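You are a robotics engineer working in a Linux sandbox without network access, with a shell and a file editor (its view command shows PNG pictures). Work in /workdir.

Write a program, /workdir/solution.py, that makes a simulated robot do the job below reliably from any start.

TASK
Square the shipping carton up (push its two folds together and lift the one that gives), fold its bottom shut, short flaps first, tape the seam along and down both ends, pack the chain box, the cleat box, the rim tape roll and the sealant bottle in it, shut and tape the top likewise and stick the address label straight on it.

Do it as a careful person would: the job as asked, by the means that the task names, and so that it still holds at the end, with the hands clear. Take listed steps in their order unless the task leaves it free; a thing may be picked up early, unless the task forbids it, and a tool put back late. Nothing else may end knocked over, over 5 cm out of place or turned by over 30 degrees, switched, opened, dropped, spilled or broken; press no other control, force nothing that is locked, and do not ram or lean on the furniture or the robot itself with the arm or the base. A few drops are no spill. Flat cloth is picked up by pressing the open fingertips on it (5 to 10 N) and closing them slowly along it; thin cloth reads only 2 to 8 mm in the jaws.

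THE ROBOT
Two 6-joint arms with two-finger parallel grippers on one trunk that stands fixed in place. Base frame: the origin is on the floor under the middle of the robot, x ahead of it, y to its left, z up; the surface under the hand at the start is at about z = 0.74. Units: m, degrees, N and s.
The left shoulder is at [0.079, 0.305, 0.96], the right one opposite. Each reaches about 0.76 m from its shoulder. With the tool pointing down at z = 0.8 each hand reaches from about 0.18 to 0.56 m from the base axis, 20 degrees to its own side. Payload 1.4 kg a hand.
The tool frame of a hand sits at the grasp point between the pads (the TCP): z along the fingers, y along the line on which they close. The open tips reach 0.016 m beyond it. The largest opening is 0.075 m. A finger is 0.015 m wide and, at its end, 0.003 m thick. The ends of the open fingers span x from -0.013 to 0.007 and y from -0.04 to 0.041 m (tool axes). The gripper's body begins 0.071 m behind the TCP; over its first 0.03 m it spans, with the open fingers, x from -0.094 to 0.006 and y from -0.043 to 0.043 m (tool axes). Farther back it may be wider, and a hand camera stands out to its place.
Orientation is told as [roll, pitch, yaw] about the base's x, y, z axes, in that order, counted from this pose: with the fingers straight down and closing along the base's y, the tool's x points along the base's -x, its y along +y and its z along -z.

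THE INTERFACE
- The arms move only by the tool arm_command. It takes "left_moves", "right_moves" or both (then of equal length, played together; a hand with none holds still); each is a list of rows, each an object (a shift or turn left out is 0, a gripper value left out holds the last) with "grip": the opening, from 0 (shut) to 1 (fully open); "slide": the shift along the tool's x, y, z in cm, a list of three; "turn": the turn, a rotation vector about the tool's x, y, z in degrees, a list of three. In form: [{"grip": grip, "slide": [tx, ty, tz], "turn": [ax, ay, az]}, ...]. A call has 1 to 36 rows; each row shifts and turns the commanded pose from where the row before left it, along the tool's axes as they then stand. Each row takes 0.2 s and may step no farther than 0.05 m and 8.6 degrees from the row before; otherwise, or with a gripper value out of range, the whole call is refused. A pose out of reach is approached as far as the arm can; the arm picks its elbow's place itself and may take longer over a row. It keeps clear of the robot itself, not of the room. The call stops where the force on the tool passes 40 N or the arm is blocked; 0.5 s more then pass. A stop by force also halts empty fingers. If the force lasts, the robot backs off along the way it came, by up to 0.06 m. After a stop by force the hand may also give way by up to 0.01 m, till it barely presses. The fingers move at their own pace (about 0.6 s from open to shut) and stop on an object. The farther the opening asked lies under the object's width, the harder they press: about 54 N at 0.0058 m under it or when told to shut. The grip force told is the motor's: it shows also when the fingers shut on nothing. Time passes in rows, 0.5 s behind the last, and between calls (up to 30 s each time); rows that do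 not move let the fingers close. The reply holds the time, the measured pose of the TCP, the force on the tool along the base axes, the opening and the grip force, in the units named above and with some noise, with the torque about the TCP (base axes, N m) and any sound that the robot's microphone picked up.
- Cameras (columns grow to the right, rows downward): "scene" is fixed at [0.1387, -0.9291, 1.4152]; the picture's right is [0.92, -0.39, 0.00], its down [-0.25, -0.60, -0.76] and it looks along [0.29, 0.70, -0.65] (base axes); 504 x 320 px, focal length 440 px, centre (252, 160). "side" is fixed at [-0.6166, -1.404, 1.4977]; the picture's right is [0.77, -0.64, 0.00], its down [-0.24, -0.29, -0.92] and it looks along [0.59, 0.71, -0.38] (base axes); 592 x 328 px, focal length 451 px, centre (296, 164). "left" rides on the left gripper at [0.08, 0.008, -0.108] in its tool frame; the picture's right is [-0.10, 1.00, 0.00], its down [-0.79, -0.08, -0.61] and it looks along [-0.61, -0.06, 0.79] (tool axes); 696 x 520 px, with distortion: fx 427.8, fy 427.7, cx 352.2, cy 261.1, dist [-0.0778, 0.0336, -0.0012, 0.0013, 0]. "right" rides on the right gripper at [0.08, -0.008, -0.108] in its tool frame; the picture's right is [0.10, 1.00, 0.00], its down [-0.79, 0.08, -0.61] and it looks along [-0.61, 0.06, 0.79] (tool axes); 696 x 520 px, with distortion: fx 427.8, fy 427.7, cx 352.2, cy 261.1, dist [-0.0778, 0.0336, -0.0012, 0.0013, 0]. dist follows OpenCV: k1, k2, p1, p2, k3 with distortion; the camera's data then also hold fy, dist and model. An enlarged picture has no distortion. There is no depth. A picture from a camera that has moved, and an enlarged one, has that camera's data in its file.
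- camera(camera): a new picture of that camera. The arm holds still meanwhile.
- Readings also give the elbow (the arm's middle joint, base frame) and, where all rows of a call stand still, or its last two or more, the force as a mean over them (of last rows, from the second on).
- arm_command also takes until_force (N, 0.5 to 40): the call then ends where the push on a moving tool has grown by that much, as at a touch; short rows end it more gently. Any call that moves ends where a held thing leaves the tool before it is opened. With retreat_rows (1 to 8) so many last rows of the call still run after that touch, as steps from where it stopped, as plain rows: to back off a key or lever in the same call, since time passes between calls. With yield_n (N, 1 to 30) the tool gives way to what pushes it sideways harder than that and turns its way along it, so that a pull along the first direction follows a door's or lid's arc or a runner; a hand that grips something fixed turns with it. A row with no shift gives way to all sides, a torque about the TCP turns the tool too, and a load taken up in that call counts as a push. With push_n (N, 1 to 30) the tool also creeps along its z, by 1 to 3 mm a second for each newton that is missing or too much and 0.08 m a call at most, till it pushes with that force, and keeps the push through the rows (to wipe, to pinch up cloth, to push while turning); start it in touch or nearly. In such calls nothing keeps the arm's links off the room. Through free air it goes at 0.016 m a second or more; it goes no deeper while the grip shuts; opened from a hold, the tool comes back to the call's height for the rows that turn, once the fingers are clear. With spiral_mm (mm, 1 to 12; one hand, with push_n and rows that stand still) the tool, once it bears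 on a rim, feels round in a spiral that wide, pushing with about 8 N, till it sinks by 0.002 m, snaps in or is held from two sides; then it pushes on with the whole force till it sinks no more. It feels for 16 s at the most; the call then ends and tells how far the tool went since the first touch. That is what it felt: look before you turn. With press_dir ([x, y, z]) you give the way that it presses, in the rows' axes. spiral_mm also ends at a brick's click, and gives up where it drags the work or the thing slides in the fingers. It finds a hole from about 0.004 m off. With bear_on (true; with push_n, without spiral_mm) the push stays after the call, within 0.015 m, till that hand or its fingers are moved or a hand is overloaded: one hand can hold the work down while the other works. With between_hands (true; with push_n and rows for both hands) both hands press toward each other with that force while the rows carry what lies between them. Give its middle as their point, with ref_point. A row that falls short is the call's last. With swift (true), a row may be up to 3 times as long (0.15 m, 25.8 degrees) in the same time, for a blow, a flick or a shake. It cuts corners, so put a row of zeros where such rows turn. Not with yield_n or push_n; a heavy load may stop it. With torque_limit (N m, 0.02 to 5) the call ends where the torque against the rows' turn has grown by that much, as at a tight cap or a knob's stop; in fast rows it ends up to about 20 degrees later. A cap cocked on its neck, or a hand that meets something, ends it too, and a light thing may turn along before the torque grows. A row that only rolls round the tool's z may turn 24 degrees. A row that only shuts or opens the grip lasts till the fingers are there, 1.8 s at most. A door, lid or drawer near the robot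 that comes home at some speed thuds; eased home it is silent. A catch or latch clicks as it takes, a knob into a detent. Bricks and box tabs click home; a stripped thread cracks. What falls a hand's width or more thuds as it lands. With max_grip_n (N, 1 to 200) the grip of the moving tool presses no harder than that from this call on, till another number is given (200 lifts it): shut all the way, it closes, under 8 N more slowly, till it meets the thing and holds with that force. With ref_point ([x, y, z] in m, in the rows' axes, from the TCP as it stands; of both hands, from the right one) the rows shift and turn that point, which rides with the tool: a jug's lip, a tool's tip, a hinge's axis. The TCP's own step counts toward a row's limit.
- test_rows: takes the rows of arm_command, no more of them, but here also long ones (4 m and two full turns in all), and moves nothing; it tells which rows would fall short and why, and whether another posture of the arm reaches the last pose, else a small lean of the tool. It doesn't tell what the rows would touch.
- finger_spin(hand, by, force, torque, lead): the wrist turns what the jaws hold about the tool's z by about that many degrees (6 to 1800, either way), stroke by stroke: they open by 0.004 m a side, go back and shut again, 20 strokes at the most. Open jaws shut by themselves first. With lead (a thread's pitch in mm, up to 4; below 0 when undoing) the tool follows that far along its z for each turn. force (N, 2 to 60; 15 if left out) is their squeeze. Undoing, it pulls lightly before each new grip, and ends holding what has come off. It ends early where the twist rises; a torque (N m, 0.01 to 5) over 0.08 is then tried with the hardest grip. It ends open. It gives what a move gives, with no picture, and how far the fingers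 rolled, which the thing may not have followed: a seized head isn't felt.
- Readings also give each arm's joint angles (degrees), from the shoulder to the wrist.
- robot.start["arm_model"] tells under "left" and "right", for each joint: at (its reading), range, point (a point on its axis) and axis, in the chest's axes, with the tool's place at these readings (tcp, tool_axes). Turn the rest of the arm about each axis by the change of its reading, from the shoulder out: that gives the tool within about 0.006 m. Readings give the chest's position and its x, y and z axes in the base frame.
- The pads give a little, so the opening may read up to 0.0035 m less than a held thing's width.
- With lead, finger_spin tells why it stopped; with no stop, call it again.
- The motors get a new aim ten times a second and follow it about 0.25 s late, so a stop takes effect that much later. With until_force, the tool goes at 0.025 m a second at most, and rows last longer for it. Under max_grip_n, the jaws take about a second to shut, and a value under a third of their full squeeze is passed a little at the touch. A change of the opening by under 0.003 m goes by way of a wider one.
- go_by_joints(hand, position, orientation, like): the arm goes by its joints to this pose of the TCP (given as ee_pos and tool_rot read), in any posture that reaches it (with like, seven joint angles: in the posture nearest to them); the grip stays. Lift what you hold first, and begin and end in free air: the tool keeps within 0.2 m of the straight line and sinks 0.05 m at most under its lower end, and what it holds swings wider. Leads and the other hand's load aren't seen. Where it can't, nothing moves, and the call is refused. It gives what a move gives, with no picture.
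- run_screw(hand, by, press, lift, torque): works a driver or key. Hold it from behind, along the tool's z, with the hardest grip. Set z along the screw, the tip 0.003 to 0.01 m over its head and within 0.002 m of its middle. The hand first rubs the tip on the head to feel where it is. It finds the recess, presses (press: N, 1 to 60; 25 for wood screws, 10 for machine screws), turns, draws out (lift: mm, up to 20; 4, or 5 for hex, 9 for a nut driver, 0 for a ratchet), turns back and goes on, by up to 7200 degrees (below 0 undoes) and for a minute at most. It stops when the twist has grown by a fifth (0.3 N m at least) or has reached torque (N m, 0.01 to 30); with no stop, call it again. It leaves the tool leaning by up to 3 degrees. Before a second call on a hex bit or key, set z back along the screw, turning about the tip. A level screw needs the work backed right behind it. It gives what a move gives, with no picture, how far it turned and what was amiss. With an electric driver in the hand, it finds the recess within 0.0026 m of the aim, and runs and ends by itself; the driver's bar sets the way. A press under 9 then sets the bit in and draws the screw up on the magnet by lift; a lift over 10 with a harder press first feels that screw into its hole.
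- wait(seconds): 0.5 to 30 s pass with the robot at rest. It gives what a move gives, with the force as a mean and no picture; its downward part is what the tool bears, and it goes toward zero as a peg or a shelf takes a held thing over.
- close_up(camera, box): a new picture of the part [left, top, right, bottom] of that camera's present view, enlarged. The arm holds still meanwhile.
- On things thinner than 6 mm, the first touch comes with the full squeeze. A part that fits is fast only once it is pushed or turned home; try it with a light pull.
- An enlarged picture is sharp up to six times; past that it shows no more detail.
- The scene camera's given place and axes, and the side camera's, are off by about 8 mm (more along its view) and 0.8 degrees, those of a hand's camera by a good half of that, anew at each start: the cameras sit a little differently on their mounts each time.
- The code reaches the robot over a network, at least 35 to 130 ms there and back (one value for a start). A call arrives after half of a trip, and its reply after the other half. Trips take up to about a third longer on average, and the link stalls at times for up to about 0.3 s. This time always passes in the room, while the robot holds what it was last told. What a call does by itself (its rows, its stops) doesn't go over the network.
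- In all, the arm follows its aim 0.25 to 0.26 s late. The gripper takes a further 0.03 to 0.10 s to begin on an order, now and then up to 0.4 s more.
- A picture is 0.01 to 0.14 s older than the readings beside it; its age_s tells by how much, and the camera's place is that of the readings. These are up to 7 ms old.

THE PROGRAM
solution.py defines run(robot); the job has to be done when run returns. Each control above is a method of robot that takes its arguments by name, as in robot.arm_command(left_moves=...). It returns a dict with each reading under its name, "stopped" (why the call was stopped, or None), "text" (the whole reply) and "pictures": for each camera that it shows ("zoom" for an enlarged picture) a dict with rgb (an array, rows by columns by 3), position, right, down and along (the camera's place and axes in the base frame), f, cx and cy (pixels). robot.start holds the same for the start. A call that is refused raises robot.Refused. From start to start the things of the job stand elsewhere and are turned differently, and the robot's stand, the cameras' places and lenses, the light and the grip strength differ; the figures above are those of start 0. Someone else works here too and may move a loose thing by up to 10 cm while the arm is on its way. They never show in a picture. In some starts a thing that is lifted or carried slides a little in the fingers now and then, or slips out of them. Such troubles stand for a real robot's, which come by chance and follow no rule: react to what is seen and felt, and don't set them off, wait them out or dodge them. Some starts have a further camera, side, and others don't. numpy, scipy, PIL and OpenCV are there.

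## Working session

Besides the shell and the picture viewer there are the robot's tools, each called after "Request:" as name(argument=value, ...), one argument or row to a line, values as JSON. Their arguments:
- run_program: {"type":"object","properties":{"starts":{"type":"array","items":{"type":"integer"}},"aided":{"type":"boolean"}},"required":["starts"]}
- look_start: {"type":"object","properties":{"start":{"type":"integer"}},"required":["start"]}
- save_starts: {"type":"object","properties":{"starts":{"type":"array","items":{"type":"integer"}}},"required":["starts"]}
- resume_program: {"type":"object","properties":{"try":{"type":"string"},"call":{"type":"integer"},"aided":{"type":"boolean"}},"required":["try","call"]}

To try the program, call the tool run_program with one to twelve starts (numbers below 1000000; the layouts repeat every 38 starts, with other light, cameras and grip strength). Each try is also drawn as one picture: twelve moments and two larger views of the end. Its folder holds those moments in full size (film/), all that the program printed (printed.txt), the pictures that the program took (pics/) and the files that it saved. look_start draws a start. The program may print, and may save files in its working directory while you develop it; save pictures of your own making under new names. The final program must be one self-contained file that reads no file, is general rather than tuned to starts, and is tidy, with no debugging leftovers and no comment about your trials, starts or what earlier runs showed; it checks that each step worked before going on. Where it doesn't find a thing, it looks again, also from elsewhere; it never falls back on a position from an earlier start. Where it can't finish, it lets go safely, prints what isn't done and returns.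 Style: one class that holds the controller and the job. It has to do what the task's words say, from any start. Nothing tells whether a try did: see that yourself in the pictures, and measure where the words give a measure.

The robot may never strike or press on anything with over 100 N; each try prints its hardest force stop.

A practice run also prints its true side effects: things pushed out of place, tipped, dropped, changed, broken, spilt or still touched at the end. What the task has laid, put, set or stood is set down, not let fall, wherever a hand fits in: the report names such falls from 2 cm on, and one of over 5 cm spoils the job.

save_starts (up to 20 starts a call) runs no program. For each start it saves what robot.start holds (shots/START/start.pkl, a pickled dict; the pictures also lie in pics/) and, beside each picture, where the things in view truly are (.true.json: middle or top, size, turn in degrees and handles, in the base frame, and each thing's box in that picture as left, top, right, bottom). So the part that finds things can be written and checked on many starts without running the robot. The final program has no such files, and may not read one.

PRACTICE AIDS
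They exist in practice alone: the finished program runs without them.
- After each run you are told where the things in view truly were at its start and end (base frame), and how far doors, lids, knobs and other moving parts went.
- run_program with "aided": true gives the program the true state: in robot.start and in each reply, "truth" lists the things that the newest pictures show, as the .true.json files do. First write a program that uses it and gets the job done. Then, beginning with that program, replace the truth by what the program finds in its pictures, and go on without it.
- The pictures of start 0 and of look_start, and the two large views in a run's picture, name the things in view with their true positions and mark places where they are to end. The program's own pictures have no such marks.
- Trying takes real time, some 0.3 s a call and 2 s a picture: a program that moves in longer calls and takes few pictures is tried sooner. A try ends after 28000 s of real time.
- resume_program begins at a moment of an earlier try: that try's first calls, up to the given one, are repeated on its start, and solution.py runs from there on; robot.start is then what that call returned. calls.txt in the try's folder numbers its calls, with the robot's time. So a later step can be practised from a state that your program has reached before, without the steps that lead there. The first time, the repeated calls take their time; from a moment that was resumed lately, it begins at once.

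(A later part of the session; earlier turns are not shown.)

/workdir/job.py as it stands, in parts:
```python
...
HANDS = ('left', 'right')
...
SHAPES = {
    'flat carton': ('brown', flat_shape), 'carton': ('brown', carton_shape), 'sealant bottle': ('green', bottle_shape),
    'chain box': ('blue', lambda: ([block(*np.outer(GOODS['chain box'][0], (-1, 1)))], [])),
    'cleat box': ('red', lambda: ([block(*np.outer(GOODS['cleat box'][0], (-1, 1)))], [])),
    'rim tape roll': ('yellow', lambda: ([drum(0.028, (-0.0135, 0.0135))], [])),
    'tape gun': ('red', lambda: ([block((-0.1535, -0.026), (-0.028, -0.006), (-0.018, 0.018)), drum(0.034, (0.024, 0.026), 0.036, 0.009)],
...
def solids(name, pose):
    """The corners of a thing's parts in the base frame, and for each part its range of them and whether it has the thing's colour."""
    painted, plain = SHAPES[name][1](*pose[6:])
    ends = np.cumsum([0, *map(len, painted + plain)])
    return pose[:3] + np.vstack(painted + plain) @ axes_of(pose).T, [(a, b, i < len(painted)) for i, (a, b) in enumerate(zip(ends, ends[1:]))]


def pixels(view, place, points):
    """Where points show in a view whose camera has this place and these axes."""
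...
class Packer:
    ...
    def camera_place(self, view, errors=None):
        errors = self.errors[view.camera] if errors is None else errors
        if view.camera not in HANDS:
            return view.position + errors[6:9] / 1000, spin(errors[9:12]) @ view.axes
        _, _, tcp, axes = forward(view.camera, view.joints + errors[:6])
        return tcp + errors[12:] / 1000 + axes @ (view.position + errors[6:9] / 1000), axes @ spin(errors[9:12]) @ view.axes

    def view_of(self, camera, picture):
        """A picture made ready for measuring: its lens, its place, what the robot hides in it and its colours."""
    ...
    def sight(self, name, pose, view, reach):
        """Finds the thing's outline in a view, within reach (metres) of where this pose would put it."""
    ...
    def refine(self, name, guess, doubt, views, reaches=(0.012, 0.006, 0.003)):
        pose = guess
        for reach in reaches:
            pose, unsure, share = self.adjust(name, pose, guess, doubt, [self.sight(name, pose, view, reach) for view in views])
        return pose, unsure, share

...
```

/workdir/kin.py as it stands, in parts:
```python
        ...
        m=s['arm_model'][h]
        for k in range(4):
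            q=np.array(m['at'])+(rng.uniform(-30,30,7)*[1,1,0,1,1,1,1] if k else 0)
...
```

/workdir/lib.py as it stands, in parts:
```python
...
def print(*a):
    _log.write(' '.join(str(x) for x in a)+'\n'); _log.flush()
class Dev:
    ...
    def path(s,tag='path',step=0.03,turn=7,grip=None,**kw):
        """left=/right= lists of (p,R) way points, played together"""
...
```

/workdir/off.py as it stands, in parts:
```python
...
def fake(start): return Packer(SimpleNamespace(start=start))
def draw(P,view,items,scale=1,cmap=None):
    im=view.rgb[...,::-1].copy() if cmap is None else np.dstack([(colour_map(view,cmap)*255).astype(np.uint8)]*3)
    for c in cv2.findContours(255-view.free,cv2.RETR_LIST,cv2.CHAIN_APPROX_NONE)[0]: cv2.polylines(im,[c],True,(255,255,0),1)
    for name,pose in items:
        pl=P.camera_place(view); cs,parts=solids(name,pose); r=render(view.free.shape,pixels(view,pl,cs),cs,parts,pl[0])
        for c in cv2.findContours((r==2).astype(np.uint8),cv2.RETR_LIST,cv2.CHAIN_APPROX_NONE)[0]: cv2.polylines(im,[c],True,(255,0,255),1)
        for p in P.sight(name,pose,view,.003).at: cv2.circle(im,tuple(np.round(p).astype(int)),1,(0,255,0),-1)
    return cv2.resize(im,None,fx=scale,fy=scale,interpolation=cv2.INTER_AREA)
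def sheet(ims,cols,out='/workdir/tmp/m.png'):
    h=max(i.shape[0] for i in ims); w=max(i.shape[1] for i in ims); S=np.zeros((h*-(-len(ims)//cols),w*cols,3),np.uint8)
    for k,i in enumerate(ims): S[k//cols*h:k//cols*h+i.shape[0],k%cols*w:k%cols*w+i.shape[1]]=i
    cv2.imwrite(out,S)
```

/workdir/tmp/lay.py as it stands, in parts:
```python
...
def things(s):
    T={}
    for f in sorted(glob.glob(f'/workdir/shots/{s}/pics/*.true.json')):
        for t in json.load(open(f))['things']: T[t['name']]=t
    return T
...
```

View /workdir/tmp/m.png

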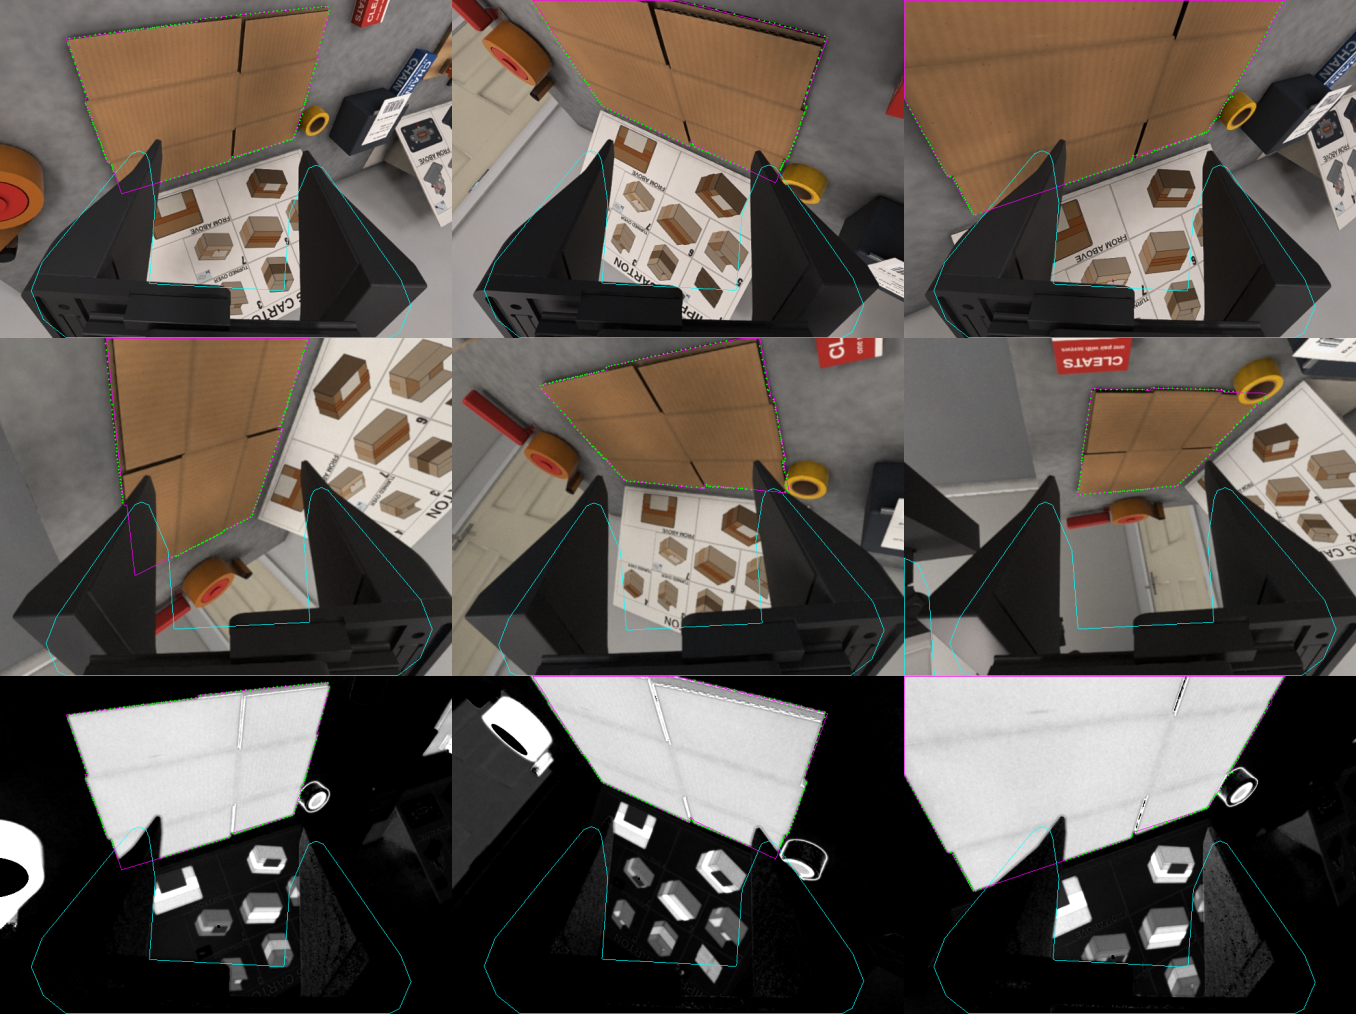

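```bash
cd /workdir; cat > tmp/t2.py <<'E'
from off import *
ims=[]
for st in (37,23):
    c,am,out=pickle.load(open(f'runs/011_start{st}/cal.pkl','rb'))
    for hand in HANDS:
        m=np.max([p['rgb'] for h,r,p in out if h==hand][:5],0)
        ims.append((255*(m[190:,:,::-1]/255)**.5).astype(np.uint8))
sheet(ims,2)
for st in range(0,38,4):
    S=pickle.load(open(f'shots/{st}/start.pkl','rb')); P=fake(S)
    for h in HANDS:
        v=P.view_of(h,S['pictures'][h]); print(st,h,v.position,v.focal,v.centre,v.axes[:,2],S[h+'_grip_width'])
E
./py tmp/t2.py
```

```text
0 left [ 0.0794  0.0081 -0.1076] [427.8 427.7] [351.7 260.6] [-0.61   -0.0595  0.7901] 0.075
0 right [ 0.079  -0.0084 -0.1078] [427.8 427.7] [351.7 260.6] [-0.6099  0.0608  0.7902] 0.075
4 left [ 0.0802  0.0079 -0.1074] [427.8 427.7] [351.7 260.6] [-0.6087 -0.0598  0.7912] 0.075
4 right [ 0.08   -0.0072 -0.1076] [427.8 427.7] [351.7 260.6] [-0.608   0.0607  0.7916] 0.075
8 left [ 0.0795  0.0075 -0.1076] [427.8 427.7] [351.7 260.6] [-0.61   -0.0606  0.7901] 0.075
8 right [ 0.0802 -0.0085 -0.1078] [427.8 427.7] [351.7 260.6] [-0.6092  0.0581  0.7909] 0.075
12 left [ 0.0794  0.0079 -0.1072] [427.8 427.7] [351.7 260.6] [-0.61   -0.0596  0.7902] 0.075
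12 right [ 0.0794 -0.0084 -0.1076] [427.8 427.7] [351.7 260.6] [-0.61    0.0595  0.7902] 0.075
16 left [ 0.0797  0.0082 -0.1075] [427.8 427.7] [351.7 260.6] [-0.6076 -0.0611  0.7919] 0.075
16 right [ 0.0789 -0.0077 -0.1076] [427.8 427.7] [351.7 260.6] [-0.6075  0.0594  0.7921] 0.075
20 left [ 0.0802  0.0081 -0.1076] [427.8 427.7] [351.7 260.6] [-0.611  -0.0606  0.7893] 0.075
20 right [ 0.0799 -0.007  -0.1079] [427.8 427.7] [351.7 260.6] [-0.6102  0.0587  0.7901] 0.075
24 left [ 0.0795  0.0077 -0.1078] [427.8 427.7] [351.7 260.6] [-0.6106 -0.0602  0.7896] 0.0751
24 right [ 0.0799 -0.0082 -0.1077] [427.8 427.7] [351.7 260.6] [-0.6117  0.0587  0.7889] 0.0751
28 left [ 0.0796  0.0077 -0.1075] [427.8 427.7] [351.7 260.6] [-0.6098 -0.0597  0.7903] 0.0749
28 right [ 0.0795 -0.0082 -0.1078] [427.8 427.7] [351.7 260.6] [-0.61    0.058   0.7903] 0.0749
32 left [ 0.0793  0.0076 -0.1078] [427.8 427.7] [351.7 260.6] [-0.6085 -0.0608  0.7912] 0.0749
32 right [ 0.0798 -0.0086 -0.1077] [427.8 427.7] [351.7 260.6] [-0.6091  0.0596  0.7909] 0.0749
36 left [ 0.0794  0.0078 -0.1076] [427.8 427.7] [351.7 260.6] [-0.609  -0.0598  0.7909] 0.075
36 right [ 0.0798 -0.0085 -0.1077] [427.8 427.7] [351.7 260.6] [-0.6096  0.0593  0.7905] 0.075
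```

View /workdir/tmp/m.png

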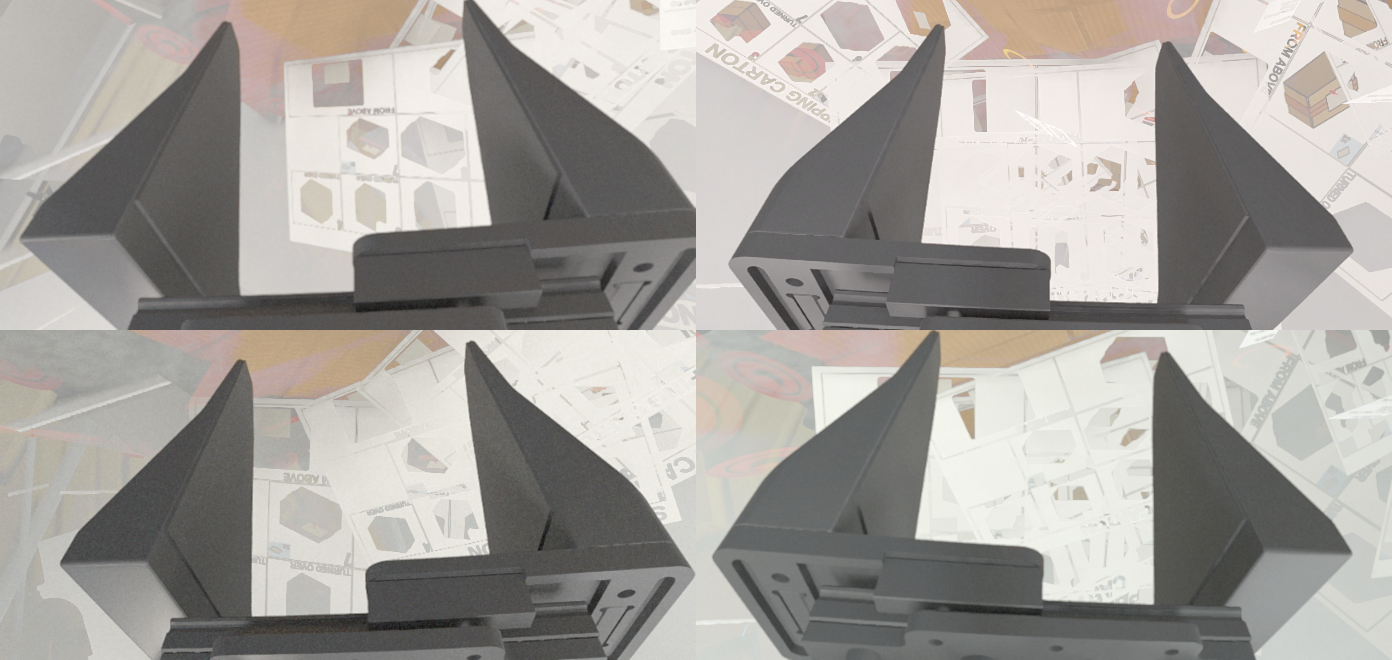

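```bash
cd /workdir; cat > tmp/t3.py <<'E'
from off import *
import job
from scipy.optimize import least_squares
def fshape(opening,*p):
    xa,t0,zk,tk,tb,xb,xs,xk,xc=p
    parts=[]
    for s in (1,-1):
        a=np.array([[xa,0,.016],[xa,t0,.016],[xb,0,.016],[xb,t0,.016],[xk,tk,zk],[xk,0,zk],[xs,0,-.047],[xk,0,-.047]])
        b=np.array([[xk,tk,zk],[xk,0,zk],[xc,tb,-.047],[xc,0,-.047],[xs,0,-.047]])
        parts+=[(q+Y*opening/2)*[1,s,1] for q in (a,b)]
    return parts,[]
job.SHAPES['fingers']=('black',fshape)
old=job.colour_map
job.colour_map=lambda v,c: np.clip(1.3-v.rgb.mean(2,dtype=np.float32)/v.brightness*1.3,0,1) if c=='black' else old(v,c)
p0=np.array([.003,.003,-.005,.005,.025,-.012,-.098,.005,.007])
data=[]
for st in range(38):
    S=pickle.load(open(f'shots/{st}/start.pkl','rb')); P=fake(S)
    for h in HANDS:
        v=P.view_of(h,S['pictures'][h]); v.camera='scene'; v.free[:]=255; v.free[400:]=0; data.append((v,S[h+'_grip_width']))
off=np.zeros((len(data),3))
for it in range(3):
    sights=[]; sh=[]
    for k,(v,w) in enumerate(data):
        g=np.r_[0,0,0,0,0,0,w,p0]
        pose,uns,share=P.refine('fingers',g,np.r_[[.006]*3,np.zeros(13)],[v],(.015,.012,.006,.003,.002,.001)); off[k]=pose[:3]; sh.append(share)
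        sights.append(P.sight('fingers',pose,v,.0015))
    sh=np.array(sh); print('share',np.percentile(sh,[10,50,90]),'mean',off.mean(0)*1000,'sd',off.std(0)*1000,uns[:3]*1000)
    good=[k for k in range(len(data)) if sh[k]>np.percentile(sh,25)]
    def res(x):
        p=x[:9]; o=x[9:].reshape(-1,3); r=[]
        for k,oo in zip(good,o):
            v,w=data[k]; s=sights[k]; cs=solids('fingers',np.r_[oo,0,0,0,w,p])[0]
            r.append(((pixels(v,P.camera_place(v),s.mix@cs)-s.at)*s.normals).sum(1))
        return np.r_[np.concatenate(r),o.mean(0)*3000,(p-p0)*200]
    r=least_squares(res,np.r_[p0,off[good].ravel()],loss='soft_l1',x_scale=.001,max_nfev=6); p0=r.x[:9]; print(p0,np.median(abs(r.fun)))
print(off[::2].mean(0)*1000,off[1::2].mean(0)*1000)
sheet([draw(P,v,[('fingers',np.r_[off[k],0,0,0,w,p0])])[170:430] for k,(v,w) in list(enumerate(data))[70:76]],2)
print(np.round(off[[20,21,46,47,74,75]]*-1000,1))
E
./py tmp/t3.py
```

```text
share [0.5074 0.5894 0.6562] mean [ 2.83    0.0359 -8.2527] sd [2.9758 2.5421 3.1196] [0.7219 0.3265 1.5826]
[ 0.0041  0.0033 -0.0054  0.0065  0.0243 -0.0097 -0.0961  0.0049  0.0049] 0.6470766069861864
share [0.6603 0.716  0.7769] mean [ 1.9781  0.0374 -5.9237] sd [3.3857 2.6417 3.4763] [0.5076 0.2596 1.0904]
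[ 0.0046  0.0031 -0.0064  0.0072  0.0243 -0.0059 -0.0936  0.0046  0.0044] 0.5069921168622458
share [0.6889 0.749  0.8032] mean [ 1.534   0.0396 -4.047 ] sd [3.3445 2.6485 3.503 ] [0.5035 0.2486 1.1305]
[ 0.006   0.0021 -0.0075  0.0076  0.0245 -0.0039 -0.0911  0.0045  0.0041] 0.5168434844794658
[ 1.5937 -0.2593 -4.0237] [ 1.4742  0.3384 -4.0702]
[[-1.9 -0.2  6.4]
 [-6.6 -0.2 -0.8]
 [-1.  -0.5  4.3]
 [-3.2  0.9  1.2]
 [-7.3  1.2  5. ]
 [ 1.  -2.8  6.3]]
```

```bash
cd /workdir; python3 - <<'E'
import re
s=open('tmp/t3.py').read()
s=s.replace("""    xa,t0,zk,tk,tb,xb,xs,xk,xc=p
""","""    xa,t0,zk,tk,tb,xb,xs,xk,xc,xm,zm,xt=p
""").replace("[[xa,0,.016],[xa,t0,.016],[xb,0,.016],[xb,t0,.016],[xk,tk,zk],[xk,0,zk],[xs,0,-.047],[xk,0,-.047]]","[[xa,0,.016],[xa,t0,.016],[xb,0,.016],[xm,0,zm],[xt,tk,zk],[xs,0,-.047],[xk,0,-.047]]")
s=s.replace("[[xk,tk,zk],[xk,0,zk],[xc,tb,-.047],[xc,0,-.047],[xs,0,-.047]]","[[xk,0,.003],[xc,tb,-.047],[xc,0,-.047],[xs,0,-.047]]")
s=s.replace("p0=np.array([.003,.003,-.005,.005,.025,-.012,-.098,.005,.007])","p0=np.array([.003,.003,-.005,.005,.025,-.005,-.098,.005,.007,-.02,.008,.005]); N=12")
s=s.replace("x[:9]","x[:N]").replace("x[9:]","x[N:]").replace("np.zeros(13)","np.zeros(4+N)").replace("o.mean(0)*3000","np.tile(o.mean(0)*2000,600)").replace("range(3):","range(4):")
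open('tmp/t3.py','w').write(s)
E
./py tmp/t3.py
```

```text
share [0.5    0.5687 0.6316] mean [ 2.6778  0.0493 -6.6614] sd [3.0574 2.528  2.9706] [0.7208 0.3345 1.5659]
[ 0.004   0.0033 -0.0052  0.006   0.0241 -0.006  -0.0976  0.0072  0.0048 -0.019   0.0069  0.0053] 1.093012049858599
share [0.6746 0.7416 0.7937] mean [ 1.8691  0.04   -4.8315] sd [3.3555 2.6092 3.4692] [0.5018 0.2578 1.0692]
[ 0.0019  0.0063 -0.007   0.0075  0.0274  0.0023 -0.0865  0.0078  0.0017 -0.019   0.0069  0.0052] 0.5737556665037837
share [0.6641 0.7154 0.7746] mean [ 1.1602  0.0465 -3.5821] sd [3.4079 2.694  3.1648] [0.6086 0.2708 1.4724]
[ 0.0009  0.0065 -0.0118  0.0077  0.0267  0.0023 -0.0697  0.0071  0.0016 -0.0052  0.0084  0.0055] 0.4471843588288622
share [0.7348 0.7803 0.8429] mean [0.5945 0.0474 0.1212] sd [3.5158 2.7128 3.9061] [0.5398 0.246  1.3139]
[-0.0003  0.0074 -0.0125  0.0072  0.0243  0.0074 -0.0584  0.0068  0.0035 -0.0052  0.0084  0.0061] 0.4328152245822996
[ 0.6853 -0.3775  0.044 ] [0.5037 0.4723 0.1985]
[[-0.9 -0.   2.1]
 [-5.8 -0.4 -5.2]
 [ 0.4 -0.6 -1. ]
 [-2.5  0.7 -2.5]
 [-6.8  1.3  2. ]
 [ 2.6 -2.9  0.9]]
```

View /workdir/tmp/m.png

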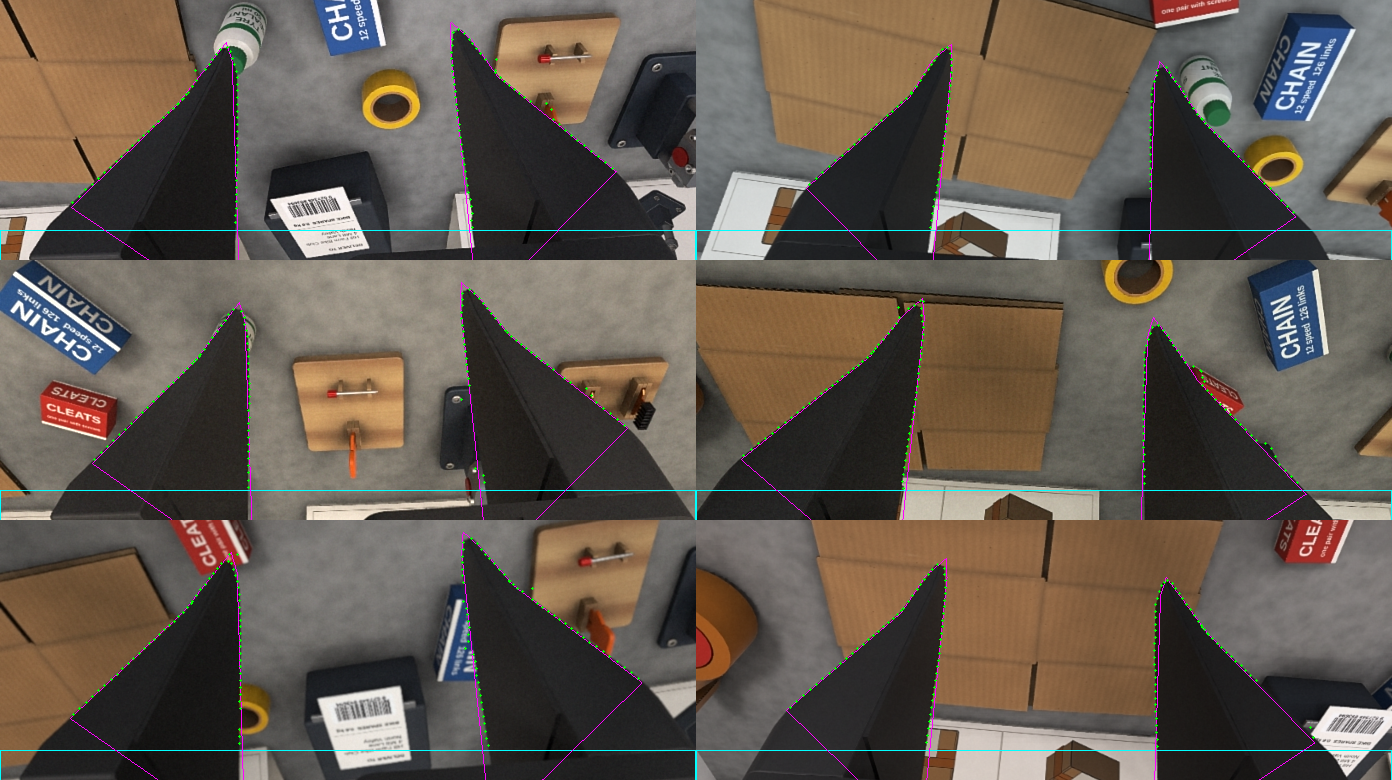

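```bash
cd /workdir; python3 - <<'E'
s=open('tmp/t3.py').read()
s=s.replace("[[xa,0,.016],[xa,t0,.016],[xb,0,.016],[xm,0,zm],[xt,tk,zk],[xs,0,-.047],[xk,0,-.047]]","[[xa,0,.016],[xa,.0025,.016],[xb,0,t0],[xm,0,zm],[xt,tk,zk],[xs,0,-.047],[xk,0,-.047]]")
s=s.replace("p0=np.array([.003,.003,-.005,.005,.025,-.005,-.098,.005,.007,-.02,.008,.005])","p0=np.array([.004,.012,-.012,.007,.0243,-.007,-.085,.0068,.0035,-.045,-.015,.006])").replace("max_nfev=6","max_nfev=10")
open('tmp/t3.py','w').write(s)
E
./py tmp/t3.py
```

```text
share [0.6884 0.7566 0.8135] mean [ 1.6693  0.046  -1.9643] sd [3.3543 2.6294 3.4502] [0.5936 0.2566 1.4491]
[ 0.005   0.0135 -0.0156  0.0073  0.0212 -0.0055 -0.0907  0.0068  0.0062 -0.0448 -0.0293  0.0068] 0.26762893169523805
share [0.6892 0.7411 0.8033] mean [ 1.3233  0.0396 -1.2182] sd [3.3839 2.6038 3.8672] [0.5605 0.2497 1.3714]
[ 0.0053  0.0141 -0.0201  0.008   0.0215 -0.0055 -0.0479  0.0068  0.0061 -0.0448 -0.0293  0.0071] 0.2340050324370272
share [0.7786 0.8429 0.9004] mean [ 0.9515  0.0427 -0.6078] sd [3.4586 2.6157 4.3278] [0.4751 0.2205 1.1533]
[ 0.005   0.0133 -0.0179  0.0069  0.0205 -0.0083 -0.0479  0.0066  0.0068 -0.0203 -0.011   0.0079] 0.286465608837002
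share [0.7665 0.8272 0.8833] mean [0.5121 0.0471 1.0792] sd [3.4622 2.6131 4.5383] [0.4593 0.2132 1.1133]
[ 0.005   0.0126 -0.0193  0.0072  0.0204 -0.0088 -0.0493  0.0065  0.0069 -0.0203 -0.011   0.0077] 0.3671714351040988
[ 0.5674 -0.0947  1.0918] [0.4568 0.189  1.0666]
[[-1.  -0.2  1.4]
 [-5.1 -0.  -7.5]
 [ 0.4 -0.8 -1.8]
 [-2.5  1.  -2.9]
 [-6.9  1.   2.1]
 [ 2.7 -2.5 -0.5]]
```

```bash
cd /workdir; cat tmp/lay.py; cat > tmp/t4.py <<'E'
from off import *
ims=[]
for st in (0,3,7,12,18,25,29,33,36):
    S=pickle.load(open(f'shots/{st}/start.pkl','rb')); print(st,{k:(np.round(p['position'],2),p['rgb'].shape[:2],round(p['f'])) for k,p in S['pictures'].items() if k not in HANDS})
    im=S['pictures']['scene']['rgb'][...,::-1]; ims.append(cv2.resize(im,(520,int(520*im.shape[0]/im.shape[1]))))
sheet(ims,3)
E
./py tmp/t4.py
```

```text
import json,glob,numpy as np,cv2
def things(s):
    T={}
    for f in sorted(glob.glob(f'/workdir/shots/{s}/pics/*.true.json')):
        for t in json.load(open(f))['things']: T[t['name']]=t
    return T
if __name__=='__main__':
  ims=[]
  for s in range(38):
    T=things(s); im=np.full((150,310,3),255,np.uint8); k=230
    px=lambda p:(int((0.5-p[1])*k),int((0.8-p[0])*k))
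    def rect(c,sz,yaw,col):
        a=np.radians(yaw); u=np.array([np.cos(a),np.sin(a)]); v=np.array([-u[1],u[0]]); c=np.array(c[:2])
        cv2.polylines(im,[np.array([px(c+u*sz[0]/2*i+v*sz[1]/2*j) for i,j in((1,1),(1,-1),(-1,-1),(-1,1))])],True,col,1)
    for n,t in T.items():
        if 'size' not in t or 'centre' not in t: continue
        col={'chain box':(255,0,0),'cleat box':(0,0,255),'rim tape roll':(0,200,230),'sealant bottle':(0,160,0),'address label':(200,0,200),'red tape gun':(0,0,150)}.get(n,(120,120,120))
        if n=='shipping carton':
            a=np.radians(t['yaw']); rect(np.array(t['centre'][:2])+.075*np.array([np.cos(a),np.sin(a)]),(.36,.256),t['yaw'],(0,100,180))
        else: rect(t['centre'],t['size'],t.get('yaw',0),col)
    rect((.41,-.12),(.216,.156),135,(0,0,0)); cv2.putText(im,str(s),(2,12),0,.45,(0,0,0)); cv2.rectangle(im,(0,0),(309,149),(200,200,200))
    ims.append(im)
  ims+=[ims[0]*0+255]*2
  cv2.imwrite('/workdir/tmp/m.png',np.vstack([np.hstack(ims[i:i+5]) for i in range(0,40,5)]))
0 {'scene': (array([ 0.14, -0.93,  1.42]), (320, 504), 440), 'side': (array([-0.62, -1.4 ,  1.5 ]), (328, 592), 451)}
3 {'scene': (array([ 0.23, -0.78,  1.4 ]), (320, 504), 423), 'side': (array([-0.24, -1.07,  1.13]), (328, 592), 451)}
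7 {'scene': (array([-0.18, -1.34,  1.9 ]), (320, 504), 440), 'side': (array([ 0.16, -0.96,  1.15]), (328, 592), 420)}
12 {'scene': (array([-0.07,  0.69,  1.9 ]), (320, 504), 440), 'side': (array([-0.14, -0.86,  1.23]), (328, 592), 451)}
18 {'scene': (array([ 0.14, -1.08,  1.69]), (320, 504), 440), 'side': (array([-0.19, -0.68,  1.27]), (328, 592), 451)}
25 {'scene': (array([ 0.19, -0.9 ,  1.39]), (320, 504), 414), 'side': (array([-0.58, -1.39,  1.45]), (328, 592), 451)}
29 {'scene': (array([ 0.27, -0.62,  1.6 ]), (320, 504), 440), 'side': (array([-0.29, -0.95,  1.32]), (328, 592), 451)}
33 {'scene': (array([ 0.14, -0.8 ,  1.45]), (320, 504), 440), 'side': (array([-0.24, -1.17,  1.13]), (328, 592), 451)}
36 {'scene': (array([-0.18, -1.03,  2.15]), (320, 504), 440), 'side': (array([-0.1 , -0.72,  1.28]), (328, 592), 451)}
```

View /workdir/tmp/m.png

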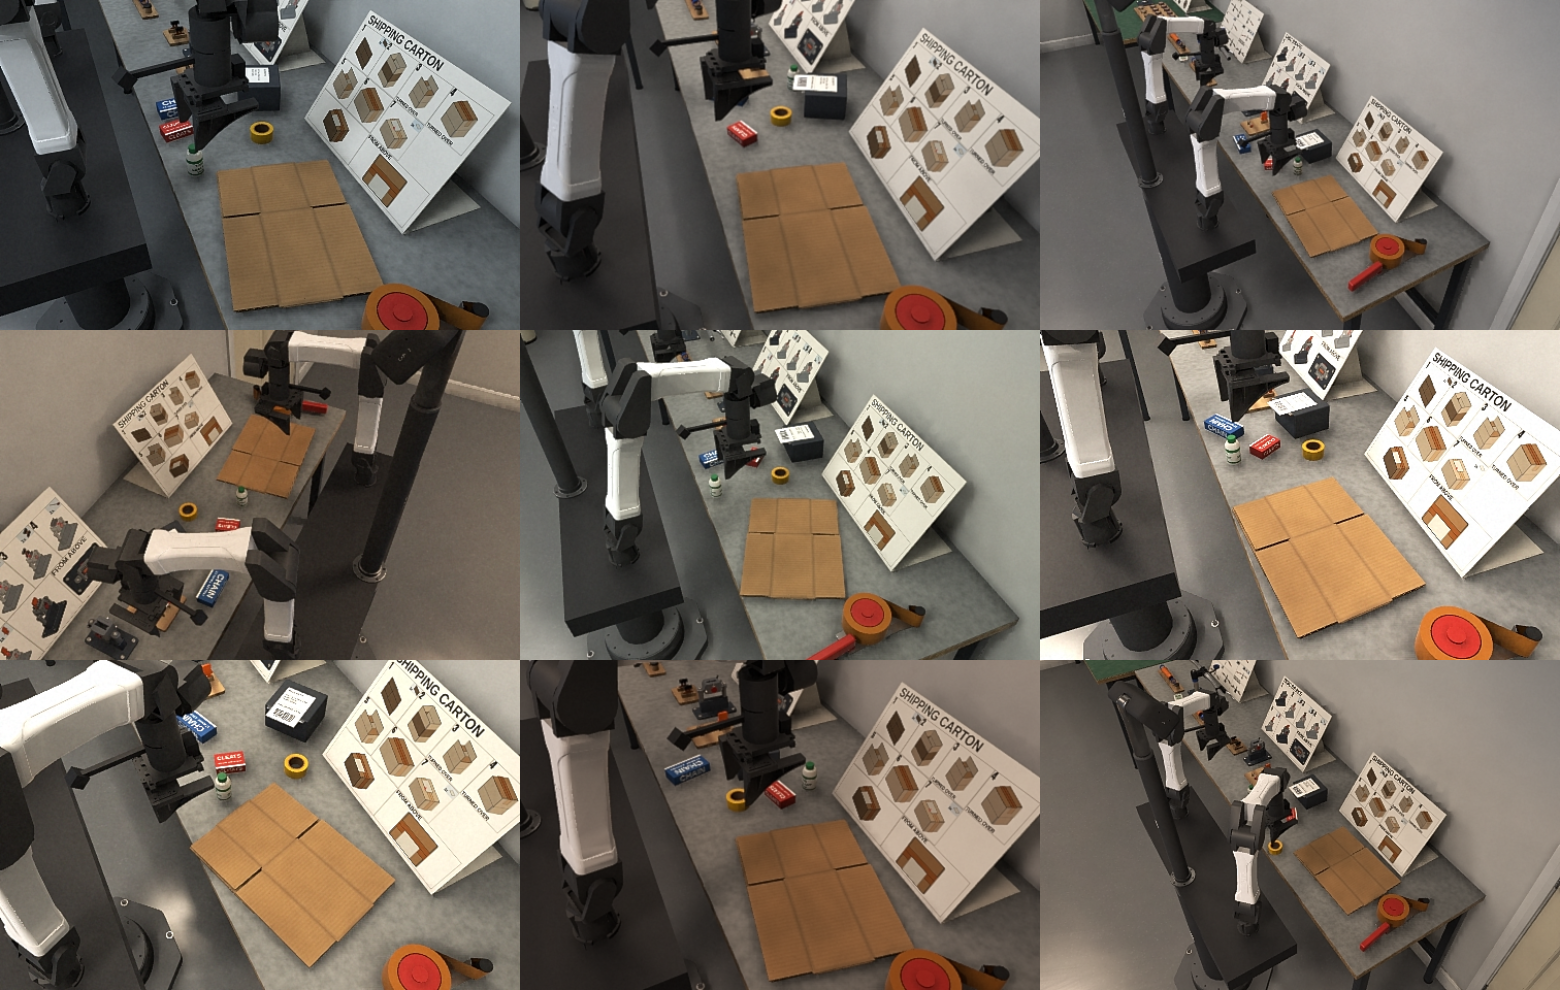

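```bash
cd /workdir; python3 tmp/lay.py; python3 -c "
import sys; sys.path.insert(0,'tmp')
from lay import *
N={}
for s in range(38):
    for k,t in things(s).items(): N.setdefault(k,[]).append(t.get('size'))
for k,v in N.items(): print(k,len(v),v[0])
"
```

```text
shipping carton 38 [0.21, 0.106, 0.004]
chain box 38 [0.105, 0.05, 0.028]
shipping carton inside 38 [0.198, 0.138]
cleat box 38 [0.07, 0.045, 0.026]
rim tape roll 38 [0.056, 0.056, 0.027]
sealant bottle 38 [0.036, 0.036, 0.074]
address label 38 [0.076, 0.114, 0.0]
shipping carton front bottom flap 38 None
shipping carton left bottom flap 38 None
shipping carton back bottom flap 37 None
pad pin 32 [0.008, 0.008, 0.05]
shipping carton right bottom flap 29 None
shipping carton left wall 38 None
shipping carton back wall 30 None
pin board 21 [0.11, 0.13, 0.028]
pad board 8 [0.11, 0.08, 0.024]
shipping carton left top flap 18 None
shipping carton right wall 15 None
shipping carton front top flap 10 None
shipping carton back top flap 3 None
transport wedge 20 [0.005, 0.036, 0.055]
label feeder 5 [0.12, 0.118, 0.075]
```

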